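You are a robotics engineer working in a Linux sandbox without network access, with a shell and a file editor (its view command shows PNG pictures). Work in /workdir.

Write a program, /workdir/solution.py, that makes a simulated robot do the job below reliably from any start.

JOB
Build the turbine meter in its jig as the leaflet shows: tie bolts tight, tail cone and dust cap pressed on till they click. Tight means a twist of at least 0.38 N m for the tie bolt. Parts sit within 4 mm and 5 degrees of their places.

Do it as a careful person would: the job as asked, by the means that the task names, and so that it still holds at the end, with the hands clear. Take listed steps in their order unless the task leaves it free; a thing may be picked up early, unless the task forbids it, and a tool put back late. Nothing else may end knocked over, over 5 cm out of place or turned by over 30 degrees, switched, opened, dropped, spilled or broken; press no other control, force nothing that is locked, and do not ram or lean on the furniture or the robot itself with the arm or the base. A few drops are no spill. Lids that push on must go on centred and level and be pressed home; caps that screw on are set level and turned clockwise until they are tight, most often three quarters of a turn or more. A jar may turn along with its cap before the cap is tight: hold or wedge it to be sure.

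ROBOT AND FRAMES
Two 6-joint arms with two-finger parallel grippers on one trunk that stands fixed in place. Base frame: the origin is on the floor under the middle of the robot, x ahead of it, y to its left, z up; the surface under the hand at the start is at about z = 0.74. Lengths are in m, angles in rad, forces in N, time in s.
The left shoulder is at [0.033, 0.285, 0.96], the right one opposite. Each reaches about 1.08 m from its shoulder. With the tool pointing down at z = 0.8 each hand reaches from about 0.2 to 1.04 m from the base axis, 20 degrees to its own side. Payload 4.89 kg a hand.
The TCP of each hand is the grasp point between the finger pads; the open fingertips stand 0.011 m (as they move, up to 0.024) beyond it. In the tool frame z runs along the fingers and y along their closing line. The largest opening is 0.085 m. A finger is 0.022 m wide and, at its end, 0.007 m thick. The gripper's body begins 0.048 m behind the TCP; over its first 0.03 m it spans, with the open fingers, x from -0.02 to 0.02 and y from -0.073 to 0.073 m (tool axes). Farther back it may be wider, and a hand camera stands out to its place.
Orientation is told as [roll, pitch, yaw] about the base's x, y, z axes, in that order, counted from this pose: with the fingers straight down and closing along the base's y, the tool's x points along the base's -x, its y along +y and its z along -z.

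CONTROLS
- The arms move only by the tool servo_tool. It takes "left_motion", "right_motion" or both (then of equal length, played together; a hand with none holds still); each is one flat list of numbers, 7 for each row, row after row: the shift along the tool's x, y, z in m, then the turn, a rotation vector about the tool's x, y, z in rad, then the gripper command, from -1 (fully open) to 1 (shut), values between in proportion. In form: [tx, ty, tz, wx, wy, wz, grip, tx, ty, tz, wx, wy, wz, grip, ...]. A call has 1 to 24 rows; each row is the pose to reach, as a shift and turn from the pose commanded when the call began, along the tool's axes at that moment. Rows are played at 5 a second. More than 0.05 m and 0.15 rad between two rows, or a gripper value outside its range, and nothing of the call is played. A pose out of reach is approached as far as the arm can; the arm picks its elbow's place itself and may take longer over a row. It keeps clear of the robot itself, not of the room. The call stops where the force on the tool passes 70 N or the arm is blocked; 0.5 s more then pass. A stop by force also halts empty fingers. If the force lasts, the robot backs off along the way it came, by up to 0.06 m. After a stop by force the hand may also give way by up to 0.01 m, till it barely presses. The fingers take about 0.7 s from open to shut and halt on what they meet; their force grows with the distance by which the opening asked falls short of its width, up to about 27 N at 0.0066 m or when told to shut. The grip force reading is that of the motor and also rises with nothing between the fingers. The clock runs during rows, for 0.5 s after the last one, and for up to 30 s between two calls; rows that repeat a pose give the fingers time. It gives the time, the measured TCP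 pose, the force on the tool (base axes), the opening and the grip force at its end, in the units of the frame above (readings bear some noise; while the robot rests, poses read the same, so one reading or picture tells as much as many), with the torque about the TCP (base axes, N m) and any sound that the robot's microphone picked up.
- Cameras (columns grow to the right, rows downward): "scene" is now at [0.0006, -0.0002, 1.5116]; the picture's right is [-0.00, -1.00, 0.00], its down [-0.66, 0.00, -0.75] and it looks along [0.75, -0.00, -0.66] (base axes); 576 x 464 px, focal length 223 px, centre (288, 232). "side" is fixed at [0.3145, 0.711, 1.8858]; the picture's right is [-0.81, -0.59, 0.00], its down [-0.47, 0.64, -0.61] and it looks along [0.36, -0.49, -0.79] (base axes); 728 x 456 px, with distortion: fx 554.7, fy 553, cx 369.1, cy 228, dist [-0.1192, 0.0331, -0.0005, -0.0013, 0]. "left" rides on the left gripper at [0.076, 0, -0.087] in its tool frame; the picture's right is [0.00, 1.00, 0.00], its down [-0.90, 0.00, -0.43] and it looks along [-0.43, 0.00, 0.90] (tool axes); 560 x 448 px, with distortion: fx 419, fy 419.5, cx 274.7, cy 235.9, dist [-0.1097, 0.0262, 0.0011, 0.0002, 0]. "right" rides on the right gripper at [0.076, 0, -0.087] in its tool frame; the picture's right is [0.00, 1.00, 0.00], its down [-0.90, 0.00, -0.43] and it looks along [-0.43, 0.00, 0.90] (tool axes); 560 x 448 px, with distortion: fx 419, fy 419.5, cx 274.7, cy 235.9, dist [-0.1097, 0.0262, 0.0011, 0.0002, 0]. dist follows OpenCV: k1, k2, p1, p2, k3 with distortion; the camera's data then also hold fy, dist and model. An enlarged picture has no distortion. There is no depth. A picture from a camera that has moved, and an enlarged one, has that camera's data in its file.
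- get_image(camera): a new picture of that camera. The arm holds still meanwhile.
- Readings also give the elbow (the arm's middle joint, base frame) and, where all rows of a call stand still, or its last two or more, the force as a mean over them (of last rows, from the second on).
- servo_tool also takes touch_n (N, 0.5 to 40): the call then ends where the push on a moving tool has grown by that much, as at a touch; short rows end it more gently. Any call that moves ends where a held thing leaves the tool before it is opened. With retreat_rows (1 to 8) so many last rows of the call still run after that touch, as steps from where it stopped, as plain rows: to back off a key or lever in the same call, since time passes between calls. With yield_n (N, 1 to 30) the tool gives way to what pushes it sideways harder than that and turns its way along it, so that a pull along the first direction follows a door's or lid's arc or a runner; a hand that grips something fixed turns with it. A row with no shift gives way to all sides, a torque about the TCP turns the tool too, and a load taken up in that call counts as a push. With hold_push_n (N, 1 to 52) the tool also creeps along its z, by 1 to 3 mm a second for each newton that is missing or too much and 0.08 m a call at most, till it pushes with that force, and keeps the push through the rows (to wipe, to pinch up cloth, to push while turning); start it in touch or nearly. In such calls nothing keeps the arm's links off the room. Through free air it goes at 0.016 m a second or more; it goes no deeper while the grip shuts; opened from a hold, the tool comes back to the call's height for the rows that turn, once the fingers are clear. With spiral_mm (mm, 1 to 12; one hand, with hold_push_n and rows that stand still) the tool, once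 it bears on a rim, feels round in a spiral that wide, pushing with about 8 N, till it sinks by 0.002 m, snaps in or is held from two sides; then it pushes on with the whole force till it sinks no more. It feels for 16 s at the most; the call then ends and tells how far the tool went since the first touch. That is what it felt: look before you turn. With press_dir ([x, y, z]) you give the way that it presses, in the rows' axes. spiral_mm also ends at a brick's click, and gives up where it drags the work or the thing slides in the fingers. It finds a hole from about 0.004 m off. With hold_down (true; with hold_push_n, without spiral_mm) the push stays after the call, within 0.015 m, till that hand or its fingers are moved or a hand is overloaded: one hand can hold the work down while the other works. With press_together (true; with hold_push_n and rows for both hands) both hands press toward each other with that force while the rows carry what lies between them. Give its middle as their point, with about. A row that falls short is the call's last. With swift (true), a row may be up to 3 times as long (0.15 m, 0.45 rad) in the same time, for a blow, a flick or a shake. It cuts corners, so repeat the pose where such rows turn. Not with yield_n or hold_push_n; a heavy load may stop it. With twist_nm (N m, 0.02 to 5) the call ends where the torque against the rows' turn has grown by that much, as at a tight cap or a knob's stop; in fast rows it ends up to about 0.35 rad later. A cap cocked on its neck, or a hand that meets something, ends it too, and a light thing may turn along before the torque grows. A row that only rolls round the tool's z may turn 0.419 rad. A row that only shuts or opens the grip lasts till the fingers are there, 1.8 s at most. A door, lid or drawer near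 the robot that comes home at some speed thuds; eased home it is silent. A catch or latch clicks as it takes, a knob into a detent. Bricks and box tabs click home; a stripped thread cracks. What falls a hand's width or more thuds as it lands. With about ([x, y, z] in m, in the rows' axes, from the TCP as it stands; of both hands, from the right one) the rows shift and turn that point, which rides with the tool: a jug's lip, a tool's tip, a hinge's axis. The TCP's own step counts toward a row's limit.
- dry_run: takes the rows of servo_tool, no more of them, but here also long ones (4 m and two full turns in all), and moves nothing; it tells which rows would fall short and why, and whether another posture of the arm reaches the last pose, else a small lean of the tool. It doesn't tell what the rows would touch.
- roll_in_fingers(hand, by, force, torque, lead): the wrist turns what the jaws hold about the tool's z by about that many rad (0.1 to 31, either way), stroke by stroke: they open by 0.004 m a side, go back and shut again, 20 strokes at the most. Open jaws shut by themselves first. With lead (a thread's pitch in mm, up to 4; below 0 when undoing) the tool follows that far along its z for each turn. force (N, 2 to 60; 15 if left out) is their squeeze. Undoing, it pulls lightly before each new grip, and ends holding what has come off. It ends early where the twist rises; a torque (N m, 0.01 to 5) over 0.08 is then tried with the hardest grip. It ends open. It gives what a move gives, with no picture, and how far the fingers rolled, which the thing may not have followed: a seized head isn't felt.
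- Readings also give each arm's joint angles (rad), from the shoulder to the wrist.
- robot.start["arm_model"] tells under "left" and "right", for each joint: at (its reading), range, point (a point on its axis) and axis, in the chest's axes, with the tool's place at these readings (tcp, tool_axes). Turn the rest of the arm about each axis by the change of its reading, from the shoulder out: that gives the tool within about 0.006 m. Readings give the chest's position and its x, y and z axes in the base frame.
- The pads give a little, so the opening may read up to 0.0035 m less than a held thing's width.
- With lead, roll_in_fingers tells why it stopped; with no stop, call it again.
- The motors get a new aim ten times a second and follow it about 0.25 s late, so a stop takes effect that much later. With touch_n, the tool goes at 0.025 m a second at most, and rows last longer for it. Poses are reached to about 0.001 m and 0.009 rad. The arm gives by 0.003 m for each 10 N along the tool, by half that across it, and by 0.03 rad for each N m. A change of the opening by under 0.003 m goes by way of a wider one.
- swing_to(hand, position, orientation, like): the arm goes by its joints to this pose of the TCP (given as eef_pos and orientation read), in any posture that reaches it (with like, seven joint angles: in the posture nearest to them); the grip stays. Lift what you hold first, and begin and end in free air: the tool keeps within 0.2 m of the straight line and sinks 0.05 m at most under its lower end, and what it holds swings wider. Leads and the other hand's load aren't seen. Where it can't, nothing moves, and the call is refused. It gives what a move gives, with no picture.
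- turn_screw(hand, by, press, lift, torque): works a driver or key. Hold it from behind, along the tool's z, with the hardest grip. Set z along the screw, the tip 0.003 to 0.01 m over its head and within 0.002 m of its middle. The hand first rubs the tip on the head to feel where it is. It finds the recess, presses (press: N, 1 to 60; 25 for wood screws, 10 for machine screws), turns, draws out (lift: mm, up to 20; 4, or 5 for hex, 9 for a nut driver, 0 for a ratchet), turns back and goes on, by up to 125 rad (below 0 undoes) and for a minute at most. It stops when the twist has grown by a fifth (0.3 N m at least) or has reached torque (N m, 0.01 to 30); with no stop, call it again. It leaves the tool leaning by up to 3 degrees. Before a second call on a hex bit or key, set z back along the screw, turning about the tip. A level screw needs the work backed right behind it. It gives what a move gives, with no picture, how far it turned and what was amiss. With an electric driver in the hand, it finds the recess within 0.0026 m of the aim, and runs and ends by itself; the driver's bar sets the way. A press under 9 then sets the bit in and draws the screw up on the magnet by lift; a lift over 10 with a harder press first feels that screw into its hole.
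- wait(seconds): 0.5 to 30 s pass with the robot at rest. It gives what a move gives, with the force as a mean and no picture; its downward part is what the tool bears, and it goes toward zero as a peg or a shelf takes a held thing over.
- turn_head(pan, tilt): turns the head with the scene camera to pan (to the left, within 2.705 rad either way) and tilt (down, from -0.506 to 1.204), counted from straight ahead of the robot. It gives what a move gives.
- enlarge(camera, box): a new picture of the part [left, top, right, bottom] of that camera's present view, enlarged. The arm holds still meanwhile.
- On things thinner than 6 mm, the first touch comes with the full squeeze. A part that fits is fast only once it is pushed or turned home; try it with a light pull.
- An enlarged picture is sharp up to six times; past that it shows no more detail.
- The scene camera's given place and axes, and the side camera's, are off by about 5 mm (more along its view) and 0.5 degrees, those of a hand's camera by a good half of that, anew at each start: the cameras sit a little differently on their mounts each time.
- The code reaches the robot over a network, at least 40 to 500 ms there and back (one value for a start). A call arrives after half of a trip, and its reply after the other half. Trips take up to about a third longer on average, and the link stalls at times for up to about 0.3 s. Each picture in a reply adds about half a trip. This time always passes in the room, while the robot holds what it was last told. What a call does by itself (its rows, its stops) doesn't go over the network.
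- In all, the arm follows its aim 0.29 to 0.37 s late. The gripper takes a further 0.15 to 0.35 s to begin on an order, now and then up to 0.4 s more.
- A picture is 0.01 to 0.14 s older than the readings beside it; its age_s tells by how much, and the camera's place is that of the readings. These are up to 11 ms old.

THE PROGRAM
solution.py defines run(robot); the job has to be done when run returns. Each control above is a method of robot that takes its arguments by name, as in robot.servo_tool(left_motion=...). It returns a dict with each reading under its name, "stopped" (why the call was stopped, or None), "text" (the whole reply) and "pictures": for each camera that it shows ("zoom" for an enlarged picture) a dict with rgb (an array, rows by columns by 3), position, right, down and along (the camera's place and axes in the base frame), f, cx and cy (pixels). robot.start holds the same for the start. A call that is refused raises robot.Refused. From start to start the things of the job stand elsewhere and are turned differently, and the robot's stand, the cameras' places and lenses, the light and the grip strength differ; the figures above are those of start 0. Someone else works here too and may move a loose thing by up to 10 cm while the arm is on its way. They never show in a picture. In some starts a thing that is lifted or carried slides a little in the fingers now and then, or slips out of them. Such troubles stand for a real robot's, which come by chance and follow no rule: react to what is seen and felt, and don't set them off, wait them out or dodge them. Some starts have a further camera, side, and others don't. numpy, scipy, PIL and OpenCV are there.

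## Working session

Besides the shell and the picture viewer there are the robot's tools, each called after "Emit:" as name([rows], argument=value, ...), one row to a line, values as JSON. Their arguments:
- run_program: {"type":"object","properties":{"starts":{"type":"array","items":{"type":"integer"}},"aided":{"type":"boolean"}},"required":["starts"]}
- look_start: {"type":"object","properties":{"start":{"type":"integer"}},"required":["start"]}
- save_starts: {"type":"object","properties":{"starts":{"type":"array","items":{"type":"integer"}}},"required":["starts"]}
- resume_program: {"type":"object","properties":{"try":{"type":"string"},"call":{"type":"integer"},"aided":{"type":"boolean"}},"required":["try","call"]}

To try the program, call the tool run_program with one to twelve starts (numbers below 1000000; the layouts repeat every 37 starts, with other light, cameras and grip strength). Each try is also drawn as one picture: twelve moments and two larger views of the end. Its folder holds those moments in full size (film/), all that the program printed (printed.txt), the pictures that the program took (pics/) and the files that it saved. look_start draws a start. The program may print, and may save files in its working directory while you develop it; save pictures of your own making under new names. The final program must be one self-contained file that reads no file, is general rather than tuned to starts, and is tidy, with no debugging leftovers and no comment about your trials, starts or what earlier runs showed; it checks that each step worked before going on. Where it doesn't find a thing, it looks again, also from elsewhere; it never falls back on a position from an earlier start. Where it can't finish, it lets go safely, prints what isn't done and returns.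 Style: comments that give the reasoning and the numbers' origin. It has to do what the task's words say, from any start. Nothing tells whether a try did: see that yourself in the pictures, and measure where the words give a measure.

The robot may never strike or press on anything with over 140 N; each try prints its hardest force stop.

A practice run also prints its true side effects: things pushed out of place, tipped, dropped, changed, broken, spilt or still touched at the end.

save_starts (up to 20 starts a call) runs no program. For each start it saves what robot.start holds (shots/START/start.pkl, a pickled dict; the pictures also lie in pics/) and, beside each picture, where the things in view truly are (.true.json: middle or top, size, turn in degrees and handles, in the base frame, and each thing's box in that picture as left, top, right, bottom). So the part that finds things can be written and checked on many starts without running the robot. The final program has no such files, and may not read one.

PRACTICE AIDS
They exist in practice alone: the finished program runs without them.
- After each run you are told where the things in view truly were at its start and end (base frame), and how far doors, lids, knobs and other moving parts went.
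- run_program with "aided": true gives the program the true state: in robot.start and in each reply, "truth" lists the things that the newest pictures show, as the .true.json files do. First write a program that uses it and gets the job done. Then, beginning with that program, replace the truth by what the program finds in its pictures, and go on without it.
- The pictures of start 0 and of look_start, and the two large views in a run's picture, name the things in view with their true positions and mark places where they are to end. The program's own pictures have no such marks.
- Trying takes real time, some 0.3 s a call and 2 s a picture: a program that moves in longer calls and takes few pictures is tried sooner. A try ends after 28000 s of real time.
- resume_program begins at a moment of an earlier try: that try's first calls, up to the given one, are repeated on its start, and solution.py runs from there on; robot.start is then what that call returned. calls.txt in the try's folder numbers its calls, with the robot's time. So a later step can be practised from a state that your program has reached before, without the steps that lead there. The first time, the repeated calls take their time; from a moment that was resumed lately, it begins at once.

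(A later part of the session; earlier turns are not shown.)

```bash
cd /workdir; cat src/e_board.py src/e_parts.py
```

```text
# --------------------------------------------------------------------------
# The board. Its frame lies on its top face under the jig's axis, with x toward
# the leaflet. Its fittings keep their places on it.
# --------------------------------------------------------------------------

BOARD_TOP = 0.748  # first guess of the height; the calibration measures it
BOARD_THICKNESS = 8 * MM
BOARD_LOW, BOARD_HIGH = np.array([-0.13, -0.36]), np.array([0.17, 0.36])
PEGS = [(x, y, 0) for y in (0.118, 0.2) for x in (-0.08, 0.002)]
SLEEVES = [(0.05, y, 0) for y in (-0.235, -0.28, -0.325)]
RAILS = [(0.1233, y, 0) for y in (-0.2674, -0.3464)]
GASKET_LEVEL = 9.3 * MM  # on the shoulder of its peg
KEY_PLACE = pose((0.109, -0.2555, 0.013), turn([np.pi / 2, 0, 0]))  # lying across the rails
KEY_YAW = 90 * DEG  # standing in a sleeve at this turn, it can be laid there in one move
# Loose parts lie between the bench's front edge and the leaflet.
FIELD_LOW, FIELD_HIGH = np.array([-0.19, -0.57]), np.array([0.225, 0.57])


def block(low, high, step=3):
    """A box (mm) as a cloud of points."""
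    sides = [np.linspace(a, b, 1 + (b > a) + int((b - a) / step)) for a, b in zip(low, high)]
    return np.stack(np.meshgrid(*sides), -1).reshape(-1, 3) * MM


# The leaflet is set up a little differently each time. It stays behind this leaning wall.
LEAFLET = carry(pose((0.195, 0, -BOARD_THICKNESS), turn([0, 20 * DEG, 0])),
                block((0, -290, 0), (0, 290, 280), 8))
# A trolley stands against the bench's right end: its shelf, its corner post and its load.
FURNITURE = np.vstack([LEAFLET, block((-400, -585, 0), (35, -585, 100), 8),
                       block((35, -625, 0), (85, -585, 190), 8),
                       block((-600, -850, 100), (20, -690, 370), 25)])
# The board's outline and the lettering on it.
MARKINGS = block((*BOARD_LOW / MM, -8), (*BOARD_HIGH / MM, 0))
MARKINGS = np.vstack([MARKINGS[np.isclose(MARKINGS[:, :2], BOARD_LOW).any(1)
                               | np.isclose(MARKINGS[:, :2], BOARD_HIGH).any(1)],
                      block((152, 220, 0), (164, 330, 0))])


def off_board(points):
    """The level step from the board to each point (board frame); zero on the board."""
    points = np.asarray(points)[..., :2]
    return points - np.clip(points, BOARD_LOW, BOARD_HIGH)


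def rests(shape, place):
    """The ways the shape may rest near this place: on the board, beside it, or across its edge."""
    beyond = np.maximum(BOARD_LOW - place[:2], place[:2] - BOARD_HIGH)
    doubt = 8 * MM
    ways = [pose((*place[:2], 0))] * int(beyond.max() < max(shape.span - shape.radius, doubt))
    ways += [pose((*place[:2], -BOARD_THICKNESS))] * int(beyond.max() > shape.radius - doubt)
    if -doubt < beyond.max() < shape.span + doubt:
        outward = np.diag(np.sign(place[:2]))[beyond > -shape.radius]
        for x, y in [*outward] + [unit(outward.sum(0))] * (len(outward) == 2):
            # Its rim is on the bench, and the board's edge is one to two radii from there.
            for lever in np.linspace(shape.radius, 2 * shape.span, 3):
                lean = min(np.arcsin(BOARD_THICKNESS / lever), 42 * DEG)
                axes = turn(lean * np.array([-y, x, 0]))
                foot = np.r_[place[:2], shape.radius * np.sin(lean) - BOARD_THICKNESS]
                ways.append(pose(foot - axes[:, 2] * [1, 1, 0] * shape.height / 2, axes))
    return ways


def find_board(view):
    """Matches the brown board on the green bench. Gives the board's frame."""
    cell = 5 * MM
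    xs, ys = np.arange(-0.1, 1.5, cell), np.arange(-1.4, 1.4, cell)
    plane = np.stack([*np.meshgrid(xs, ys, indexing="ij"), np.full((len(xs), len(ys)), BOARD_TOP)], -1)
    colours = np.log(view.rgb.astype(np.float32) + 12)
    redness = colours[..., 0] - colours[..., 1]
    redness = np.clip(redness - np.median(redness), -0.12, 0.2)
    plan = cv2.remap(redness, view.project(plane).astype(np.float32), None, cv2.INTER_LINEAR)
    half = 90
    steps = np.arange(-half, half + 1) * cell
    grid = np.stack(np.meshgrid(steps, steps, indexing="ij"), -1)
    plan = np.pad(plan, half)
    best = (-np.inf, None)
    for yaw in np.arange(-88, 89, 1.5) * DEG:  # the robot stands on the front side
        local = grid @ about_z(yaw)[:2, :2]
        outside = np.maximum(BOARD_LOW - local, local - BOARD_HIGH).max(-1)
        inner, rim = (outside < 0) & (outside > -0.05), (outside > 0) & (outside < 0.04)
        template = (inner / inner.sum() - rim / rim.sum()).astype(np.float32)
        _, contrast, _, (column, row) = cv2.minMaxLoc(cv2.matchTemplate(plan, template, cv2.TM_CCORR))
        if contrast > best[0]:
            best = contrast, pose((xs[row], ys[column], BOARD_TOP), about_z(yaw))
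    return best[1]


def fit_base(view, guess):
    """Fits the base in the view of an uncalibrated camera, which may be 15 mm nearer or farther."""
    ray = unit(guess[:3, 3] - view.eye)
    frames = [view.slide(BASE, shifted(guess, ray * far * MM), 15 * MM)[1]
              for far in range(-15, 16, 5)]
    return best_of(refine([view], BASE, frame) for frame in frames)


def calibrate(sights, jig):
    """Finds the cameras' true mounts and the jig's pose from views of the jig.

    sights: (arm, view) pairs. Turning the hand moves a wrong mount's idea of the jig about,
    so the mounts are right when all views agree. Gives each view's match, and the jig.
    """
    arms = list(dict.fromkeys(arm for arm, _ in sights))
    found = [fit_base(view, jig)[1] for _, view in sights]
    seen = [inverse(view.camera) @ frame for (_, view), frame in zip(sights, found)]
    # How firmly each view holds the jig, softened by the noise of the arm's readings.
    weights = []
    for (_, view), frame in zip(sights, found):
        rows = edge_equations(view, BASE, frame, view.eye, 0.3 * MM)[0]
        spread = np.linalg.inv(rows.T @ rows / 4 + np.eye(6)) + np.diag([(0.12 * MM) ** 2] * 3 + [4e-4 ** 2] * 3)
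        weights.append(np.linalg.cholesky(np.linalg.inv(spread)).T)

    def unpack(x):
        mounts = {arm: CAMERA_MOUNT @ pose(x[4 + 6 * k:][:3], turn(x[7 + 6 * k:][:3]))
                  for k, arm in enumerate(arms)}
        return pose(jig[:3, 3] + x[:3], about_z(x[3]) @ jig[:3, :3]), mounts

    def misfit(x):
        frame, mounts = unpack(x)
        parts = [x[4:] / np.tile([4 * MM] * 3 + [0.008] * 3, len(arms))]  # the mounts' tolerance
        for (arm, view), local, weight in zip(sights, seen, weights):
            camera = view.tool @ mounts[arm]
            error = camera @ local @ inverse(frame)
            eye = camera[:3, 3]
            parts.append(weight @ np.r_[carry(error, eye) - eye, turn_vector(error)])
        return np.concatenate(parts)

    x = least_squares(misfit, np.zeros(4 + 6 * len(arms)), loss="soft_l1", f_scale=2, x_scale=MM).x
    jig, mounts = unpack(x)
    for arm, view in sights:
        arm.mount, view.camera = mounts[arm], view.tool @ mounts[arm]
    return [refine([view], BASE, jig, slack=[0.15 * MM] * 3 + [1e-3] * 3, reaches=[0.3 * MM] * 2)[0]
            for _, view in sights], jig



# Points in the end of a finger, from the middle of its pad's edge.
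FINGERTIP = np.vstack([block((-11, 0, -15), (11, 7, 0)), block((-11, 14, -6), (11, 14, -6))])


def headroom(tool, opening):
    """How far the hand may sink from this pose (board frame).

    The fingertips keep 1.2 mm over the board or the bench, the rest of the hand 8 mm.
    """
    tips = FINGERTIP + (0, opening / 2, tip_reach(opening))
    tips = carry(tool, np.vstack([tips, tips * (1, -1, 1)]))
    floor = -BOARD_THICKNESS * (np.linalg.norm(off_board(tips), axis=1) > 1.5 * MM)
    body = (hand_boxes(opening)[4:] * tool[2, :3]).min(1).sum(1).min() + tool[2, 3]
    return min((tips[:, 2] - floor).min() - 1.2 * MM, body - 8 * MM)


# --------------------------------------------------------------------------
# The parts
# --------------------------------------------------------------------------

class Thing:
    """A shape and its pose in the room; None while that isn't known."""

    def __init__(self, shape, frame=None):
        self.shape, self.frame = shape, frame

    @property
    def cloud(self):
        return carry(self.frame, self.shape.cloud)

    def middle(self, frame=None):
        return carry(self.frame if frame is None else frame, self.shape.middle)


class Part(Thing):
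    """A thing to be picked up.

    tint: its usual colour, as View.tint gives it.
    width: the diameter at which it is gripped; zone: between which heights over its foot it
    has that diameter; tips: how high the fingertips should be (all in mm).
    """

    def __init__(self, name, shape, tint, width, zone, tips):
        super().__init__(shape)
        self.name, self.tint = name, np.array(tint)
        self.width, self.zone, self.tips = width * MM, np.array(zone) * MM, tips * MM
        self.propped = False  # its height and lean are known, whatever it rests on
        self.haunts = []  # the poses to look at first, should it get lost
        self.misses = []  # places where a close look didn't find it
        self.bumps = []  # the tool's poses where it met something on its way to the part

    def grasp(self, yaw, pitch, aside=None):
        """The tool's pose in the part's frame. aside: how far from the pads' middle they touch.

        Tipped pads take it near their leading corner. Fingers that lie square to its axis
        go 6 mm past that, at the zone's middle; from below, they take the zone's other end.
        """
        axes, over = tool_axes(yaw, pitch), np.clip(abs(pitch) / (60 * DEG) - 1, 0, 1)
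        contact = [aside or 5 * MM * np.clip(np.sin(2 * pitch) / 0.53, -1, 1), 0,
                   tip_reach(self.width) - 12 * MM * min(over, 1 - over)]
        return pose(UP * (self.tips + over * (self.zone.sum() - 2 * self.tips)) - axes @ contact, axes)

    def bite(self, hold):
        """Over what length the pads bear on the part."""
        heights = np.arange(*self.zone, 0.2 * MM)
        x, _, z = carry(inverse(hold), heights[:, None] * UP).T
        return 0.2 * MM * ((abs(x) < 11 * MM) & (z < tip_reach(self.width))).sum()

    def stances(self):
        """The grasps worth trying as it stands or lies now, each with its cost."""
        if lean_of(self.frame) < 45 * DEG and self.shape is not KEY:
            # Taken with the pads' edges, it may stand right next to something.
            return [((pitch / 20) ** 2 + 2 * bool(aside), self.grasp(yaw * DEG, pitch * DEG, aside))
                    for yaw in range(0, 360, 15) for pitch in range(-32, 57, 8)
                    for aside in (None, -6 * MM, 6 * MM)]
        # In a slanting grasp the hand can stand the part up or lay it down. The fingers close
        # along a line that is level both ways: for the key, that of its short arm. Rolling the
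        # hand a little from there gains reach.
        yaw = np.pi / 2 if self.shape is KEY else np.arctan2(self.frame[2, 1], self.frame[2, 0])
        rolls = [(abs(roll) / 6, flip + roll) for flip in (0, 180) for roll in range(-20, 21, 10)]
        if lean_of(self.frame) > 160 * DEG:
            rolls = [(0, roll) for roll in range(0, 360, 30)]
        return [(cost + abs(pitch - 60) / 20 + abs(shift) / 20,
                 shifted(self.grasp(yaw + roll * DEG, sign * pitch * DEG), UP * shift * MM))
                for cost, roll in rolls for shift in (0, -4, 2, 4, -8, -12) for sign in (-1, 1)
                for pitch in (38, 45, 50, 55, 60, 75, 90, 105, 120, 135, 145)]

    def laid(self, like, spot, heading):
        """Its poses lying like this at the spot, with its top within 40 degrees of the heading."""
        ways = [like]
        if lean_of(like) > 135 * DEG:
            ways = turns(pose(axes=ALONG_X), self.shape.period)
        ways = [about_z(heading + yaw * DEG - np.arctan2(way[1, 2], way[0, 2])) @ way[:3, :3]
                for way in ways for yaw in range(-40, 41, 20)]
        return [pose(spot - axes @ self.shape.middle * [1, 1, 0]
                     - UP * (self.shape.cloud @ axes[2]).min(), axes) for axes in ways]

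    def sits(self, seats, slack, frame=None):
        """Whether it is within slack of a seat, and turned from it by 5 degrees for each 4 mm."""
        frame = self.frame if frame is None else frame
        return any(np.linalg.norm(self.middle(frame) - self.middle(seat)) < slack
                   and (angle_between(frame, seat) if self.shape.period
                        else np.linalg.norm(frame[:3, 2] - seat[:3, 2])) < slack / (46 * MM)
                   for seat in seats)

    def discord(self, view, frame):
        """Zero if the picture has the part's colour at this pose, more as it differs."""
        points = carry(frame, self.shape.body[0].cloud[::3])
        points = points[view.shows(points)]
        if len(points) < 5:
            return 1.0
        # In deep shade a weak colour reads as none at all, hence the limit.
        tint = np.clip(np.median(view.tint(view.project(points)[None])[0], 0), -1.1, 1.1)
        # Light and camera may halve or double the saturation, and add a cast of about 0.1.
        expected = self.tint * np.clip(tint @ self.tint / (self.tint @ self.tint), 0.55, 2)
        return max(np.linalg.norm(tint - expected) - 0.1 - 0.2 * np.linalg.norm(expected), 0.0)


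def scattered_parts():
    """The biggest and most colourful come first: once found, they can't be taken for others."""
    return [Part("outlet flange", FLANGE, (-0.5, 0.33), 40, (12, 35), 17),
            Part("inlet spool", SPOOL, (-0.36, 0.28), 50, (0, 29), 10),
            Part("dust cap", CAP, (0.38, -0.58), 45.8, (0, 13), 2.5),
            Part("rotor", ROTOR, (1.0, -0.05), 30, (0, 13), 2.5),
            Part("clear housing", HOUSING, (-0.02, -0.01), 50, (10, 49), 28),
            Part("shaft carrier", CARRIER, (-0.01, 0.0), 50, (0, 13.5), 2.5),
            Part("pick-up collar", COLLAR, (0.04, -0.05), 59, (0, 14), 2.5),
            Part("flow straightener", STRAIGHTENER, (0.05, -0.13), 31.6, (0, 29.5), 20),
            Part("bearing", BEARING, (0.1, -0.06), 16, (0, 7.7), 1.5),
            Part("bearing", BEARING, (0.1, -0.06), 16, (0, 7.7), 1.5),
            Part("tail cone", CONE, (0.05, -0.08), 16, (0, 11.5), 2.5)]


def laid_out_parts(board):
    """The parts that begin on the board's fittings."""
    gasket = "gasket", GASKET, (-0.39, -0.37), 50, (0, 4), -1
    bolt = "tie bolt", BOLT, (0.03, -0.03), 13, (130, 138), 131
    key = "hex key", KEY, (0.03, -0.03), 6.8, (0, 82), 61
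    parts = []
    for kind, place in ([(gasket, pose(place + UP * GASKET_LEVEL)) for place in PEGS]
                        + [(bolt, pose(place)) for place in SLEEVES] + [(key, KEY_PLACE)]):
        parts.append(Part(*kind))
        parts[-1].frame, parts[-1].propped = board @ place, True
    return parts


# --------------------------------------------------------------------------
# Finding and measuring parts
# --------------------------------------------------------------------------

def likeliest(view, shape, ways, doubt):
    """Tries each of several poses. Gives the best match and pose."""
    match, frame = best_of(view.slide(shape, way, doubt, whole=False) for way in ways)
    if shape.period and lean_of(frame) < 45 * DEG:
        return best_yaw(view, shape, frame, shape.period)
    return match, frame


def search(part, views, board):
    """Looks all over the field for the part. Gives the merit and pose of the likeliest find."""
    def rated(view, match, frame, most=np.inf):
        place = carry(inverse(board), part.middle(frame))
        inside = (place[:2] > FIELD_LOW).all() and (place[:2] < FIELD_HIGH).all()
        misses = sum(apart(frame, miss) < 0.012 for miss in part.misses)
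        flaws = min(3 * part.discord(view, frame), most) + 0.15 * misses
        return inside * match - flaws, frame, place, view

    spots = block((*FIELD_LOW / MM + 20, 0), (*FIELD_HIGH / MM - 20, 0), 65)
    spots[off_board(spots).any(1), 2] = -BOARD_THICKNESS
    # Colour counts little in the first round, in which a thin ring may be met only roughly.
    upright = [rated(view, *view.slide(part.shape, board @ pose(spot), 0.035, whole=False), 0.2)
               for view in views for spot in spots[view.shows(carry(board, spots))]]
    finds = []
    for _, _, place, view in sorted(upright, key=lambda trial: -trial[0]):
        if len(finds) < 5 and all(np.linalg.norm(place - find[2]) > 0.015 for find in finds):
            ways = [board @ way for way in rests(part.shape, place)]
            finds.append(rated(view, *likeliest(view, part.shape, ways, 0.012)))
    return best_of(finds)[:2]


def strays(views, board):
    """Where the views show what is neither background nor a known thing; the plainest first."""
    cell, rim = 2 * MM, 25 * MM  # the field's rim shows the bench's edge and the leaflet
    xs, ys = (np.arange(low + rim, high - rim, cell) for low, high in zip(FIELD_LOW, FIELD_HIGH))
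    plane = carry(board, np.stack([*np.meshgrid(xs, ys), np.zeros((len(ys), len(xs)))], -1))
    cover = np.zeros(plane.shape[:2], np.float32)
    for view in views:
        view.explain(carry(board, MARKINGS))
        # Board and bench are plain, so a median over some 60 mm gives the background.
        image = np.clip(view.image, 0, 255).astype(np.uint8)
        odd = np.linalg.norm(view.image - cv2.medianBlur(image, 101), axis=-1)
        odd = np.clip(odd / 20 - 1, 0, 1) * cv2.erode(view.unexplained, np.ones((7, 7)))
        odd = cv2.remap(odd, view.project(plane).astype(np.float32), None, cv2.INTER_LINEAR)
        odd *= cv2.erode(view.shows(plane).astype(np.uint8), np.ones((7, 7)))
        cover = np.maximum(cover, cv2.GaussianBlur(odd, (0, 0), 2))
    # Shadows come to 0.35, a thin rod to 0.6.
    count, labels, _, middles = cv2.connectedComponentsWithStats((cover > 0.35).astype(np.uint8))
    order = sorted(range(1, count), key=lambda label: -(cover[labels == label] - 0.35).sum())
    return [carry(board, (*FIELD_LOW + rim + cell * middles[label], 0)) for label in order]


def depth_in(board, cloud):
    """How far the cloud reaches into the board or the bench; below zero if it is clear of them."""
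    points = carry(inverse(board), cloud)
    inside = np.minimum(points[:, :2] - BOARD_LOW, BOARD_HIGH - points[:, :2]).min(1)
    return np.maximum(np.minimum(-points[:, 2], inside), -points[:, 2] - BOARD_THICKNESS).max()


def recognise(part, views, guess, doubt, known, board):
    """Finds the part in two views, in any attitude. Gives the merit and the pose.

    known: the things that are near.
    """
    shape = part.shape
    for view, thing in itertools.product(views, known):
        if thing.shape is shape:
            view.explain(thing.cloud)
    grain = np.clip(shape.extent / 25, 0.5 * MM, 1.5 * MM)
    wide = np.r_[2 * grain, 1.5 * grain, grain, COARSE_TO_FINE]

    def rated(frame, reaches):
        for view in views:
            view.screens = known
        match, frame = refine(views, shape, frame, whole=False, reaches=reaches)
        # An outline that borrows the edges of another thing runs through something.
        cloud = carry(frame, np.vstack([piece.cloud for piece in shape.body]))
        inside = sum(piece.holds(carry(inverse(thing.frame), cloud)).mean()
                     for thing in known for piece in thing.shape.body)
        # And only what touches another thing can be off the ground.
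        depth, middle = depth_in(board, cloud), part.middle(frame)
        if all(np.linalg.norm(thing.cloud - middle, axis=1).min() > shape.extent + 3 * MM
               for thing in known):
            depth = abs(depth)
        flaws = (3 * min(part.discord(view, frame) for view in views) + 2 * max(inside - 0.1, 0)
                 + max(depth - 2 * MM, 0) / 0.03)
        for view in views:
            view.screens = []
        return match - flaws, frame

    def tried(point, ways, doubt, grain, count):
        trials = [sighted(views, shape, pose(point - axes @ shape.middle, axes), doubt, grain)
                  for axes in ways]
        trials.sort(key=lambda trial: 3 * part.discord(views[0], trial[1]) - trial[0])
        return [rated(frame, wide) for _, frame in trials[:count]]

    fits = [rated(guess, COARSE_TO_FINE)]
    fits += tried(part.middle(guess), [guess[:3, :3]] + attitudes(shape), doubt, grain, 8)
    # A second, finer round about the best, with its look-alikes: level, turned over, slid along.
    frame = best_of(fits)[1]
    axes = frame[:3, :3]
    ways = [turn(np.array(step) * DEG) @ axes for step in itertools.product((-8, 0, 8), repeat=3)]
    ways += [swing(axes[:, 2], UP) @ axes] + [axes @ turn(np.pi * each) for each in np.eye(3)]
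    fits += tried(part.middle(frame), ways, shape.extent / 2, grain / 2, 5)
    # The key may stand in a sleeve, which then hides half of it.
    for view, thing in itertools.product(views, known):
        if shape is KEY and thing.shape is SLEEVE:
            view.screens = known
            fits.append(rated(best_yaw(view, shape, thing.frame, 2 * np.pi)[1], wide))
    merit, frame = best_of(fits)
    for view in views:
        view.screens = known
    over = frame @ pose(2 * shape.middle, turn([np.pi, 0, 0]))
    if shape in REVERSIBLE and frame[:3, 2] @ (UP - 0.3 * board[:3, 0]) < 0:
        frame = over  # its top is the end that points up, or else toward the robot
    if shape is CAP:  # turned over, it has the same outline, and its inner rim besides
        frame = max(frame, over, key=lambda each: evidence(views, shape, each))
    if shape.extras:
        frame = best_of(refine(views, shape, best_yaw(view, shape, frame, shape.period)[1])
                        for view in views)[1]
    return merit, frame


def fit_propped(view, shape, known):
    """Measures a part whose height and lean are known."""
    ray = unit(carry(known, shape.middle) - view.eye)
    normal = UP if ray[2] < -0.5 else ray  # a glancing view doesn't tell the distance
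    standing = lean_of(known) < 45 * DEG
    span = 24 * DEG if shape.period and standing else 0
    # Seen from above, a standing rod would match anywhere along itself.
    doubt, lean = (2.5 * MM, 1e-4) if shape in RODS and standing else (7 * MM, 0.03)
    return refine([view], shape, best_yaw(view, shape, known, span, doubt, normal)[1],
                  (2 * MM, 2 * MM, 0.2 * MM, lean, lean, 0.2))


def fit_resting(view, shape, known, board):
    """Measures a part that stands on the board, beside it, or across its edge."""
    ways = [board @ way for way in rests(shape, carry(inverse(board) @ known, shape.middle))]
    level = max(map(lean_of, ways)) < 1 * DEG  # it is well away from the edge
    trials = [view.slide(shape, way, 0.01, whole=False) for way in [known] * int(not level) + ways]
    slack = (0.01, 0.01, 2 * MM, *[1e-3 if level else 0.2] * 2, 0.2)
    frame = best_of(refine([view], shape, frame, slack, whole=False)
                    for _, frame in sorted(trials, key=lambda trial: -trial[0])[:3])[1]
    match, frame = refine([view], shape, likeliest(view, shape, [frame], 1 * MM)[1], slack)
    middle = carry(frame, shape.middle)
    if lean_of(frame) < 2.5 * DEG:
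        frame = nudged(frame, np.r_[0, 0, 0, turn_vector(swing(frame[:3, 2], UP))], middle)
    # One picture tells the distance poorly, but the lowest point rests on something.
    lowest = carry(frame, shape.cloud)[:, 2].min() - board[2, 3]
    error, ray = min(-lowest, -BOARD_THICKNESS - lowest, key=abs), middle - view.eye
    return match * (abs(error) < 5 * MM), shifted(frame, ray * error / ray[2])


def unspun(shape, frame, like):
    """A round part's turn about its axis is ours to choose: it is taken from like."""
    if shape.period:
        return frame
    return pose(frame[:3, 3], swing(like[:3, 2], frame[:3, 2]) @ like[:3, :3])


def pivoted(view, frame, angle):
    """The pose after a turn between the pads of the hand that took this view."""
    pads = carry(view.tool, (0, 0, tip_reach(view.opening)))
    return nudged(frame, np.r_[0, 0, 0, view.tool[:3, 1] * angle], pads)


def fit_held(view, shape, guess):
    """Measures a part in the fingers. It may have slid down the pads, and turned there."""
    axes, best = view.tool[:3, :3], (0.0, guess)
    for slid, turned in sorted(itertools.product((0, 3, 6, 9), range(-24, 25, 6)),
                               key=lambda each: each[0] + abs(each[1])):
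        frame = shifted(pivoted(view, guess, turned * DEG), -UP * slid * MM)
        frame = view.slide(shape, frame, 5 * MM, grain=0.3 * MM, normal=axes[:, 2])[1]
        trial = refine([view], shape, frame, (5 * MM, 5 * MM, 1.5 * MM, 0.02, 0.1, 0.1), axes)
        if trial[0] > best[0] + 0.02:
            best = trial
        if best[0] > 0.8:
            break
    return best


def find_tip(views, rod, frame):
    """Finds a held rod's lower end in two views, the hand's own first. Gives the match and pose.

    The rod may have turned a little between the pads, and slid up, or down to its zone's end.
    """
    shape, slides = RODS[rod.shape], np.arange(10 * MM, rod.tips - rod.zone[1], -5 * MM)
    match, end = best_of(sighted(views, shape, frame @ pose(UP * slid), 4 * MM, 0.25 * MM)
                         for slid in slides)
    end = refine(views, shape, end, [2 * MM] * 3 + [1e-4] * 3)[1][:3, 3]
    pads = carry(frame, UP * (inverse(frame) @ views[0].tool)[2, 3])
    return match, pose(end, swing(frame[:3, 2], unit(pads - end)) @ frame[:3, :3])


def fit_held_rod(view, side, rod, guess):
    """Like fit_held, for a bolt or the key.

    The hand's own camera lies in the plane of the pads, so how a rod lies in that plane shows
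    only in the view from the side. Its place along its axis shows only at its end.
    """
    shape, views, axes = rod.shape, [view, side], view.tool[:3, :3]
    frame = best_of(side.slide(shape, pivoted(view, guess, angle * DEG), 4 * MM, True, 0.3 * MM, axes[:, 1])
                    for angle in range(-24, 25))[1]
    slack = 3 * MM, 1.5 * MM, 1 * MM, 0.02, 0.1, 0.1
    frame = refine(views, shape, frame, slack, axes, reaches=COARSE_TO_FINE[:3])[1]
    frame = frame @ pose(UP * (inverse(frame) @ guess)[2, 3])
    return refine(views, shape, find_tip(views, rod, frame)[1], slack, axes)
```

```bash
cd /workdir; cat src/f_bench.py
```

```text
# --------------------------------------------------------------------------
# The bench: where things are, and safe moves among them
# --------------------------------------------------------------------------

FOUND = 0.36  # true finds rate 0.4 to 0.8 in a survey, chance ones up to 0.35
MATCHED = 0.55  # a close fit matches 0.65 to 1 of a true outline, and under 0.5 of a false one
PRESENT = 0.4  # enough where the pose is known beforehand: a bare place matches under 0.3


class Bench:
    def __init__(self, robot):
        self.robot = robot
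        self.arms = [Arm(robot, side) for side in ("left", "right")]
        self.workers = []  # the arms that reach the jig
        self.board = pose((0, 0, BOARD_TOP))
        self.pegs, self.sleeves, self.rails = [], [], []
        self.stack = []  # the jig with its base, and all that is fitted
        self.loose = scattered_parts()

    def things(self, *without):
        return [thing for thing in self.pegs + self.sleeves + self.rails + self.stack + self.loose
                if thing not in without and thing.frame is not None]

    def near(self, frame, *without):
        """The things that could hide, or be in the way of, one at this pose."""
        return [thing for thing in self.things(*without)
                if apart(thing.frame, frame) < 0.08 + thing.shape.extent / 2]

    def obstacles(self, point, *without):
        """The points of all things that a hand working at point could meet."""
        cloud = np.vstack([thing.cloud for thing in self.things(*without)]
                          + [carry(self.board, FURNITURE)])
        # Seen from above, the hand's body ends 0.1 m from the TCP; leaning adds to that.
        return cloud[np.hypot(*(cloud - point)[:, :2].T) < 0.17 + 1.2 * (cloud[:, 2] - point[2])]

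    def admits(self, arm, tool, *ways):
        """Whether the wrist has room at this pose, and at the end of each way from there."""
        for joint in np.vstack([arm.wrist(shifted(tool, way)) for way in (0, *ways)]):
            x, _, z = local = carry(inverse(self.board), joint)
            gaps = np.vstack([FURNITURE - local, (min(x - FIELD_LOW[0], 0), 0, z)]
                             + [thing.cloud - joint for thing in self.near(pose(joint))])
            if (gaps * gaps).sum(1).min() < arm.GIRTH ** 2:
                return False
        return True

    def other(self, arm):
        return next(each for each in self.arms if each is not arm)

    def nearest(self, point):
        return min(self.workers, key=lambda arm: np.linalg.norm(point - arm.shoulder))

    # ---- moving

    def travel(self, arm, goal, opening=None, below=0.025):
        """Goes to goal by way of a height that clears everything on the bench.

        below: how far the fingers or their load hang under the TCP.
        """
        self.park(self.other(arm))
        self.cross(arm, goal, opening, below)

    def park(self, arm):
        if apart(arm.aim, arm.park) > 0.01:
            self.cross(arm, arm.park, None, 0.025)

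    def cross(self, arm, goal, opening, below):
        # An empty hand stays over the bolts and the finished meter (165 mm). A loaded one keeps
        # just over the loose parts (60 mm) where it can, so that what slips doesn't fall far.
        floor = self.board[2, 3] + (0.165 if arm.asked else 0.06)
        cloud = np.vstack([thing.cloud[::5] for thing in self.things()] + [self.board[:3, 3]])

        def raised(tool):
            # The hand's body ends 0.1 m from the TCP, and beyond that even a flat wrist rises.
            aside = np.maximum(np.hypot(*(cloud - tool[:3, 3])[:, :2].T) - 0.1, 0)
            height = max(floor, (cloud[:, 2] - aside / 2).max()) + 0.015 + below
            for rise in max(height - tool[2, 3], 0) + np.arange(0, 0.2, 0.02):
                leaned = arm.leaned(shifted(tool, UP * rise))
                high = shifted(tool, UP * rise) if leaned is None else leaned
                if self.admits(arm, high):
                    break
            return high

        path = [arm.aim]
        if apart(arm.aim, goal) > 0.015 or angle_between(arm.aim, goal) > 0.2:
            path += arm.line(arm.aim, raised(arm.aim), 0.04, 0.13)
            for tool in arm.line(path[-1], raised(goal), 0.035, 0.12):
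                path += arm.line(path[-1], raised(tool), 0.048, 0.145)
        stopped = arm.play(path[1:] + arm.line(path[-1], goal, 0.03, 0.12) + [goal], opening)
        if stopped:
            raise Trouble(f"the {arm.side} arm was stopped on its way: {stopped.split(';')[0]}")

    def sight(self, arm, point, yaw, pitch, distance):
        """Takes the hand to where its camera looks at point, and says whether it could."""
        cloud = self.obstacles(point)
        for farther in np.arange(0, 0.2, 0.04):
            goal = arm.leaned(arm.viewing(point, tool_axes(yaw, pitch), distance + farther), point)
            if (goal is not None and clearance(goal, OPEN, cloud, 0.03) > 0.025
                    and self.admits(arm, goal)):
                self.travel(arm, goal, OPEN)
                return True
        return False

    # ---- the jig

    def find_jig(self):
        picture = self.robot.start["pictures"]["scene"]
        for pan in (0, -0.6, 0.6, 0):
            self.board = find_board(View(picture))
            self.workers = [arm for arm in self.arms
                            if np.hypot(*(self.board[:3, 3] - arm.shoulder)[:2]) < 0.97]
            if self.workers and self.measure_jig():
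                return self.furnish()
            for arm in self.arms:
                self.park(arm)
            self.robot.turn_head(pan=pan, tilt=0.75)
            picture = self.robot.get_image(camera="scene")["pictures"]["scene"]
        raise Stuck("the jig can't be found")

    def measure_jig(self):
        """Measures the jig and calibrates the hand cameras on it. Says whether the views agree."""
        arm, jig = self.workers[0], self.board[:3, 3]
        if not self.sight(arm, jig, arm.heading(jig), 0, 0.3):
            return False
        view = arm.look(jig, 0.22)
        frame = view.slide(BASE, self.board, 0.04, grain=1 * MM)[1]
        match, frame = fit_base(view, best_yaw(view, BASE, frame, 18 * DEG)[1])
        note("jig", match)
        if match < PRESENT:
            return False
        jig = np.r_[frame[:2, 3], BOARD_TOP]
        self.board = pose(jig, about_z(yaw_of(frame)))
        sights = [(arm, arm.look(jig, 0.15)) for arm in self.workers
                  for yaw, pitch, far in ((0, -20, 0.24), (80, 0, 0.23), (0, 20, 0.27), (-80, 0, 0.23))
                  if self.sight(arm, jig, arm.heading(jig) + yaw * DEG, pitch * DEG, far)]
        matches, self.board = calibrate(sights, self.board)
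        note("calibrated", matches, self.board)
        return np.median(matches) > PRESENT

    def furnish(self):
        """Enters what has its place on the board."""
        self.stack = [Thing(JIG_PINS, self.board), Thing(BASE, self.board)]
        self.pegs, self.sleeves, self.rails = (
            [Thing(shape, self.board @ pose(place)) for place in places]
            for shape, places in ((PEG, PEGS), (SLEEVE, SLEEVES), (RAIL, RAILS)))
        self.loose += laid_out_parts(self.board)

    # ---- the parts

    def survey(self, yaw=0, pitch=0, distance=0.6):
        """Pictures the whole field and finds the standing parts. The angles are in degrees."""
        views = []
        for side in (-1, 1):
            spot = carry(self.board, (0.11 if yaw == 0 else 0.02, 0.24 * side, 0))
            arm = self.nearest(spot)
            if self.sight(arm, spot, yaw_of(self.board) + yaw * side * DEG, pitch * DEG, distance):
                views += [arm.look(carry(self.board, (x, y * side, 0)), 0.27)
                          for x in (-0.075, 0.11) for y in (0.125, 0.4)]
        # A part keeps its place if a picture shows it there, or if none has a clear view of it.
        for part in self.loose:
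            if part.frame is not None and not part.propped:
                matches = [view.slide(part.shape, part.frame, 3 * MM)[0] for view in views
                           if view.shows(part.cloud).all()]
                if max(matches, default=1) < FOUND:
                    note("gone", part.name, matches)
                    part.frame = None
        for thing, view in itertools.product(self.things(), views):
            view.explain(thing.cloud)
        for part in self.loose:
            if views and part.frame is None and part.shape not in RODS:
                merit, frame = search(part, views, self.board)
                note("survey", part.name, merit, frame)
                part.haunts = [frame] * int(merit > FOUND / 2)  # it may lie there, tipped over
                if merit > FOUND:
                    part.frame = frame
                    for view in views:
                        view.explain(part.cloud)
        return views

    def find(self, part):
        """Makes sure that the part's pose is known."""
        def misses(frame):
            return sum(apart(frame, miss) < 0.02 for miss in part.misses)

        def doubtful(frame):
            """Whether what shows there may be the leaflet, the board's corner, or a thing's shade."""
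            place = (inverse(self.board) @ frame)[:2, 3]
            corner = np.minimum(abs(place - BOARD_LOW), abs(place - BOARD_HIGH)).max() < 0.02
            return corner or place[0] > BOARD_HIGH[0] + 0.015 or any(
                apart(frame, thing.frame) < thing.shape.span + 0.01 for thing in self.things(part))

        if part.frame is not None or any(self.examine(part, each) for each in part.haunts):
            return
        for stand in ((), (50, -12, 0.5), (-50, -12, 0.5), ()):
            part.haunts = []
            views = self.survey(*stand)
            found = part.frame
            if found is not None and not misses(found):
                # Only a close look tells whether the cap has landed upside down.
                if part.shape is CAP and not self.examine(part, found):
                    part.frame = found
                return
            guesses = [pose(spot - part.shape.middle + UP * min(part.shape.radius, 0.015))
                       for spot in strays(views, self.board)[:12]]
            guesses.sort(key=lambda guess: misses(guess) // 2 + doubtful(guess))
            if any(self.examine(part, guess) for guess in (part.haunts + guesses)[:4]):
                return
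        raise Stuck(f"the {part.name} can't be found")

    def examine(self, part, guess):
        """Looks from two sides for the part, however it lies, and says whether it is near guess.

        A true find rates 0.5 to 0.9, a false one mostly under 0.25. While there is doubt, it
        looks again from other sides, from which a false find doesn't come out at the same place.
        """
        part.frame, part.propped = None, False
        doubt, frame, finds = 0.02 + part.shape.extent / 3, guess, []
        for yaws in ((-70, 70), (-20, 110), (20, -110)):
            point = part.middle(frame)
            arm = self.nearest(point)
            views = [arm.look(point, 2 * (part.shape.extent + doubt)) for yaw in yaws
                     if self.sight(arm, point, arm.heading(point) + yaw * DEG, 0, 0.33)]
            if len(views) == 2:
                note("#", before := frame)
                merit, frame = recognise(part, views, frame, doubt, self.near(frame), self.board)
                note("examine", part.name, merit, frame, before, view=views[0], shape=part.shape, fit=frame, guess=before)
                note("examine2", part.name, view=views[1], shape=part.shape, fit=frame)
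                alike = [(rating, each) for rating, each in finds if rating + merit > 1
                         and np.linalg.norm(part.middle(each) - part.middle(frame)) < 4 * MM]
                if merit > 0.75 or alike:
                    part.frame, part.propped = best_of(alike + [(merit, frame)])[1], True
                    return True
                finds.append((merit, frame))
                merit, frame = best_of(finds)
                if merit < 0.25:
                    break
        part.misses.append(guess)
        return False

    def close_view(self, arm, part, frame, margin):
        """An enlarged picture of the part at this pose."""
        size = 2 * part.shape.span + part.shape.height * (0.5 + np.sin(lean_of(frame)) / 2)
        view = arm.look(part.middle(frame), size + margin)
        view.screens = self.near(frame, part)
        return view

    def locate(self, arm, part):
        """Measures the part's pose in a close picture, and says whether it is there."""
        shape, known = part.shape, part.frame
        view = self.close_view(arm, part, known, 0.025)
        if part.propped:
            match, frame = fit_propped(view, shape, known)
        else:
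            match, frame = fit_resting(view, shape, known, self.board)
        note("locate", part.name, match, frame, part.discord(view, frame), view=view, shape=shape, fit=frame)
        if match < (PRESENT if part.propped else MATCHED) or part.discord(view, frame) > 0.1:
            part.misses.append(known)
            part.frame, part.propped = None, False
            return False
        part.frame = unspun(shape, frame, known)
        return True

    def broadside(self, arm, tool):
        """How squarely the idle hand sees the plane of this hand's pads: 0 is edge on, 1 face on."""
        return abs(tool[:3, 1] @ unit((self.other(arm).park - tool)[:3, 3]))

    def side_view(self, arm, point, size, mark):
        """A picture of what the arm holds at point, taken by the idle hand from its parking place.

        That far off, the camera's aim errs by some mm. The mark, whose place is known, sets it right.
        """
        other = self.other(arm)
        x, y, z = point - other.park[:3, 3]
        pitch = min(np.arctan2(np.hypot(x, y), -z) - 25 * DEG, 40 * DEG)
        goal = pose(other.park[:3, 3], tool_axes(np.arctan2(y, x), pitch))
        if angle_between(other.aim, goal) > 0.15 or other.asked < OPEN:
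            other.move(goal, OPEN)
        top = carry(mark.frame, UP * mark.shape.height)
        view = other.look((point + top) / 2, size + np.linalg.norm(point - top) / 2)
        view.hands.append((arm.tool, hand_boxes(arm.opening)))
        return self.marked(view, mark, 0.012)

    def marked(self, view, mark, doubt):
        """The view, set right by the mark."""
        view.screens = self.near(mark.frame, mark)
        rectify(view, mark.shape, mark.frame, doubt)
        view.screens.append(mark)
        return view


# --------------------------------------------------------------------------
# Choosing grasps
# --------------------------------------------------------------------------

HOVER = 65 * MM  # the hand looks from this far before its grasp; a bolt is then out of its sleeve
ABOVE = 20 * MM  # a part is measured in the fingers this far over where it enters
RETREAT = 40 * MM  # the hand looks at its work from this far back
# How near its seat a part must end: on the meter's axis, in a hole that guides it, and elsewhere.
EXACT, GUIDED, ROUGH = 4 * MM, 6.5 * MM, 10 * MM

# Where a part is to go. seats: its poses there, which differ only by a turn about the axis.
# entry: how far over its seat it first meets anything. drop: how far over its seat it may be
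# let go, where the fingers can't follow it. host: the cloud of what it goes on; others: of the
# rest that stands near. mark: the thing that it meets first. arms: those that may take it there.
Goal = collections.namedtuple("Goal", "seats slack entry drop host others mark arms")
# hold: the tool's pose in the part's frame. seat: the goal's pose that suits this hold.
Grasp = collections.namedtuple("Grasp", "arm hold opening seat")


def passage(tool, way, opening, cloud):
    """The hand's least clearance at this pose and on its way from there."""
    return min(clearance(shifted(tool, share * way), opening, cloud) for share in (0, 0.25, 0.5, 1))


def way_in(hold):
    """From where the hand comes (part's frame): along the axis, or along well slanted fingers."""
    return UP if hold[2, 2] < -np.cos(42 * DEG) else -hold[:3, 2]


def way_to(part, hold):
    """From where the hand comes to the part where it lies (part's frame)."""
    return way_in(hold) if lean_of(part.frame) < 45 * DEG else -hold[:3, 2]


def rising(frame):
    """The direction in which a part comes off its seat."""
    return frame[:3, 2] if lean_of(frame) < 5 * DEG else UP


class Planner(Bench):
    def goal(self, part, seats, host, drop=0.0, slack=EXACT):
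        """Describes a place for the part on or in the host things."""
        place = seats[0][:3, 3]
        entry, mark, near = 0.0, self.sleeves[1], [np.zeros((0, 3))]
        for thing in host:
            cloud = thing.cloud - place
            top = cloud[np.hypot(*cloud[:, :2].T) < part.shape.radius + 5 * MM, 2].max(initial=0)
            if top > entry:
                entry, mark = top, thing
            near.append(thing.cloud[cloud[:, 2] > -0.02])
        others = self.obstacles(place, part, *host)
        return Goal(seats, slack, entry, drop, np.vstack(near), others, mark, self.workers)

    def free_spots(self, part, count=6):
        """Places on the board with the most room round them, the nearer to the jig the better."""
        spots = carry(self.board, block((-85, -300, 0), (115, 300, 0), 50))
        cloud = np.vstack([thing.cloud for thing in self.things(part)])[::7]
        plenty = max(0.08, part.shape.height + 0.04)
        merits = [min(np.hypot(*(cloud - spot)[:, :2].T).min(), plenty)
                  - np.linalg.norm(spot - self.board[:3, 3]) / 30 for spot in spots]
        return [pose(spots[k]) for k in np.argsort(merits)[::-1][:count]]

    def holds(self, part, stances, arms):
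        """The grasps that reach the part where it lies: (cost, arm, hold), the cheapest first."""
        found = []
        higher = UP if lean_of(part.frame) < 45 * DEG else part.frame[2, :3]
        for cost, hold in stances:
            lack = max(-headroom(inverse(self.board) @ part.frame @ hold, part.width), 0)
            hold = shifted(hold, higher * lack / (higher @ part.frame[2, :3]))
            bite, way = part.bite(hold), part.frame[:3, :3] @ way_to(part, hold) * HOVER
            if bite > 2.3 * MM:
                cost += (2 * max(lack, 1 * MM) / bite) ** 2
                cost += 3 * sum(angle_between(part.frame @ hold, bump) < 0.6 for bump in part.bumps)
                found += [(cost + arm.strain(part.frame @ hold, way), arm, hold) for arm in arms]
        return sorted((each for each in found if each[0] < np.inf), key=lambda each: each[0])

    def best_seat(self, arm, part, hold, goal):
        """The easiest of the goal's poses at which the hand has room, with its cost."""
        lift, opening, seats = UP * (goal.entry + ABOVE), part.width + 8 * MM, goal.seats
        costs = np.array([arm.strain(seat @ hold, lift) for seat in seats])
        if part.shape in RODS:
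            costs += [4 * max(0.6 - self.broadside(arm, seat @ hold), 0) ** 2 for seat in seats]
        for k in np.argsort(costs)[:np.isfinite(costs).sum()]:
            tool = shifted(seats[k], UP * goal.drop) @ hold
            ways = lift, self.way_off(seats[k], hold)
            if (headroom(inverse(self.board) @ tool, opening) > -0.5 * MM
                    and all(passage(tool, way, opening, cloud) > room for way in ways
                            for cloud, room in ((goal.host, 0.3 * MM), (goal.others, 4 * MM)))
                    and self.admits(arm, tool, *ways)):
                return costs[k], seats[k]
        return np.inf, None

    @staticmethod
    def way_off(seat, hold):
        return seat[:3, :3] @ way_in(hold) * RETREAT

    def plan(self, part, goal, stances=None):
        """The Grasp that suits both the part's place and the goal, or None."""
        cloud = self.obstacles(part.middle(), part)
        least, best = np.inf, None
        for cost, arm, hold in self.holds(part, stances or part.stances(), goal.arms):
            if cost + 0.3 > least:
                break
            way = way_to(part, hold) * HOVER
            if passage(hold, way, part.width + 4 * MM, part.shape.cloud) < 1.5 * MM:
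                continue
            # Open by 7 mm a side, or by 3 mm where room is short; 12 mm of room is plenty.
            tool, way = part.frame @ hold, part.frame[:3, :3] @ way
            crowding, opening = min(
                (extra + 12 * MM / max(passage(tool, way, opening, cloud), 1e-6) - 1, opening)
                for extra, opening in ((0, part.width + 14 * MM), (1.5, part.width + 6 * MM)))
            if crowding < 12 and cost + crowding < least and self.admits(arm, tool, way):
                strain, seat = self.best_seat(arm, part, hold, goal)
                if cost + crowding + strain < least:
                    least, best = cost + crowding + strain, Grasp(arm, hold, opening, seat)
        return best
```

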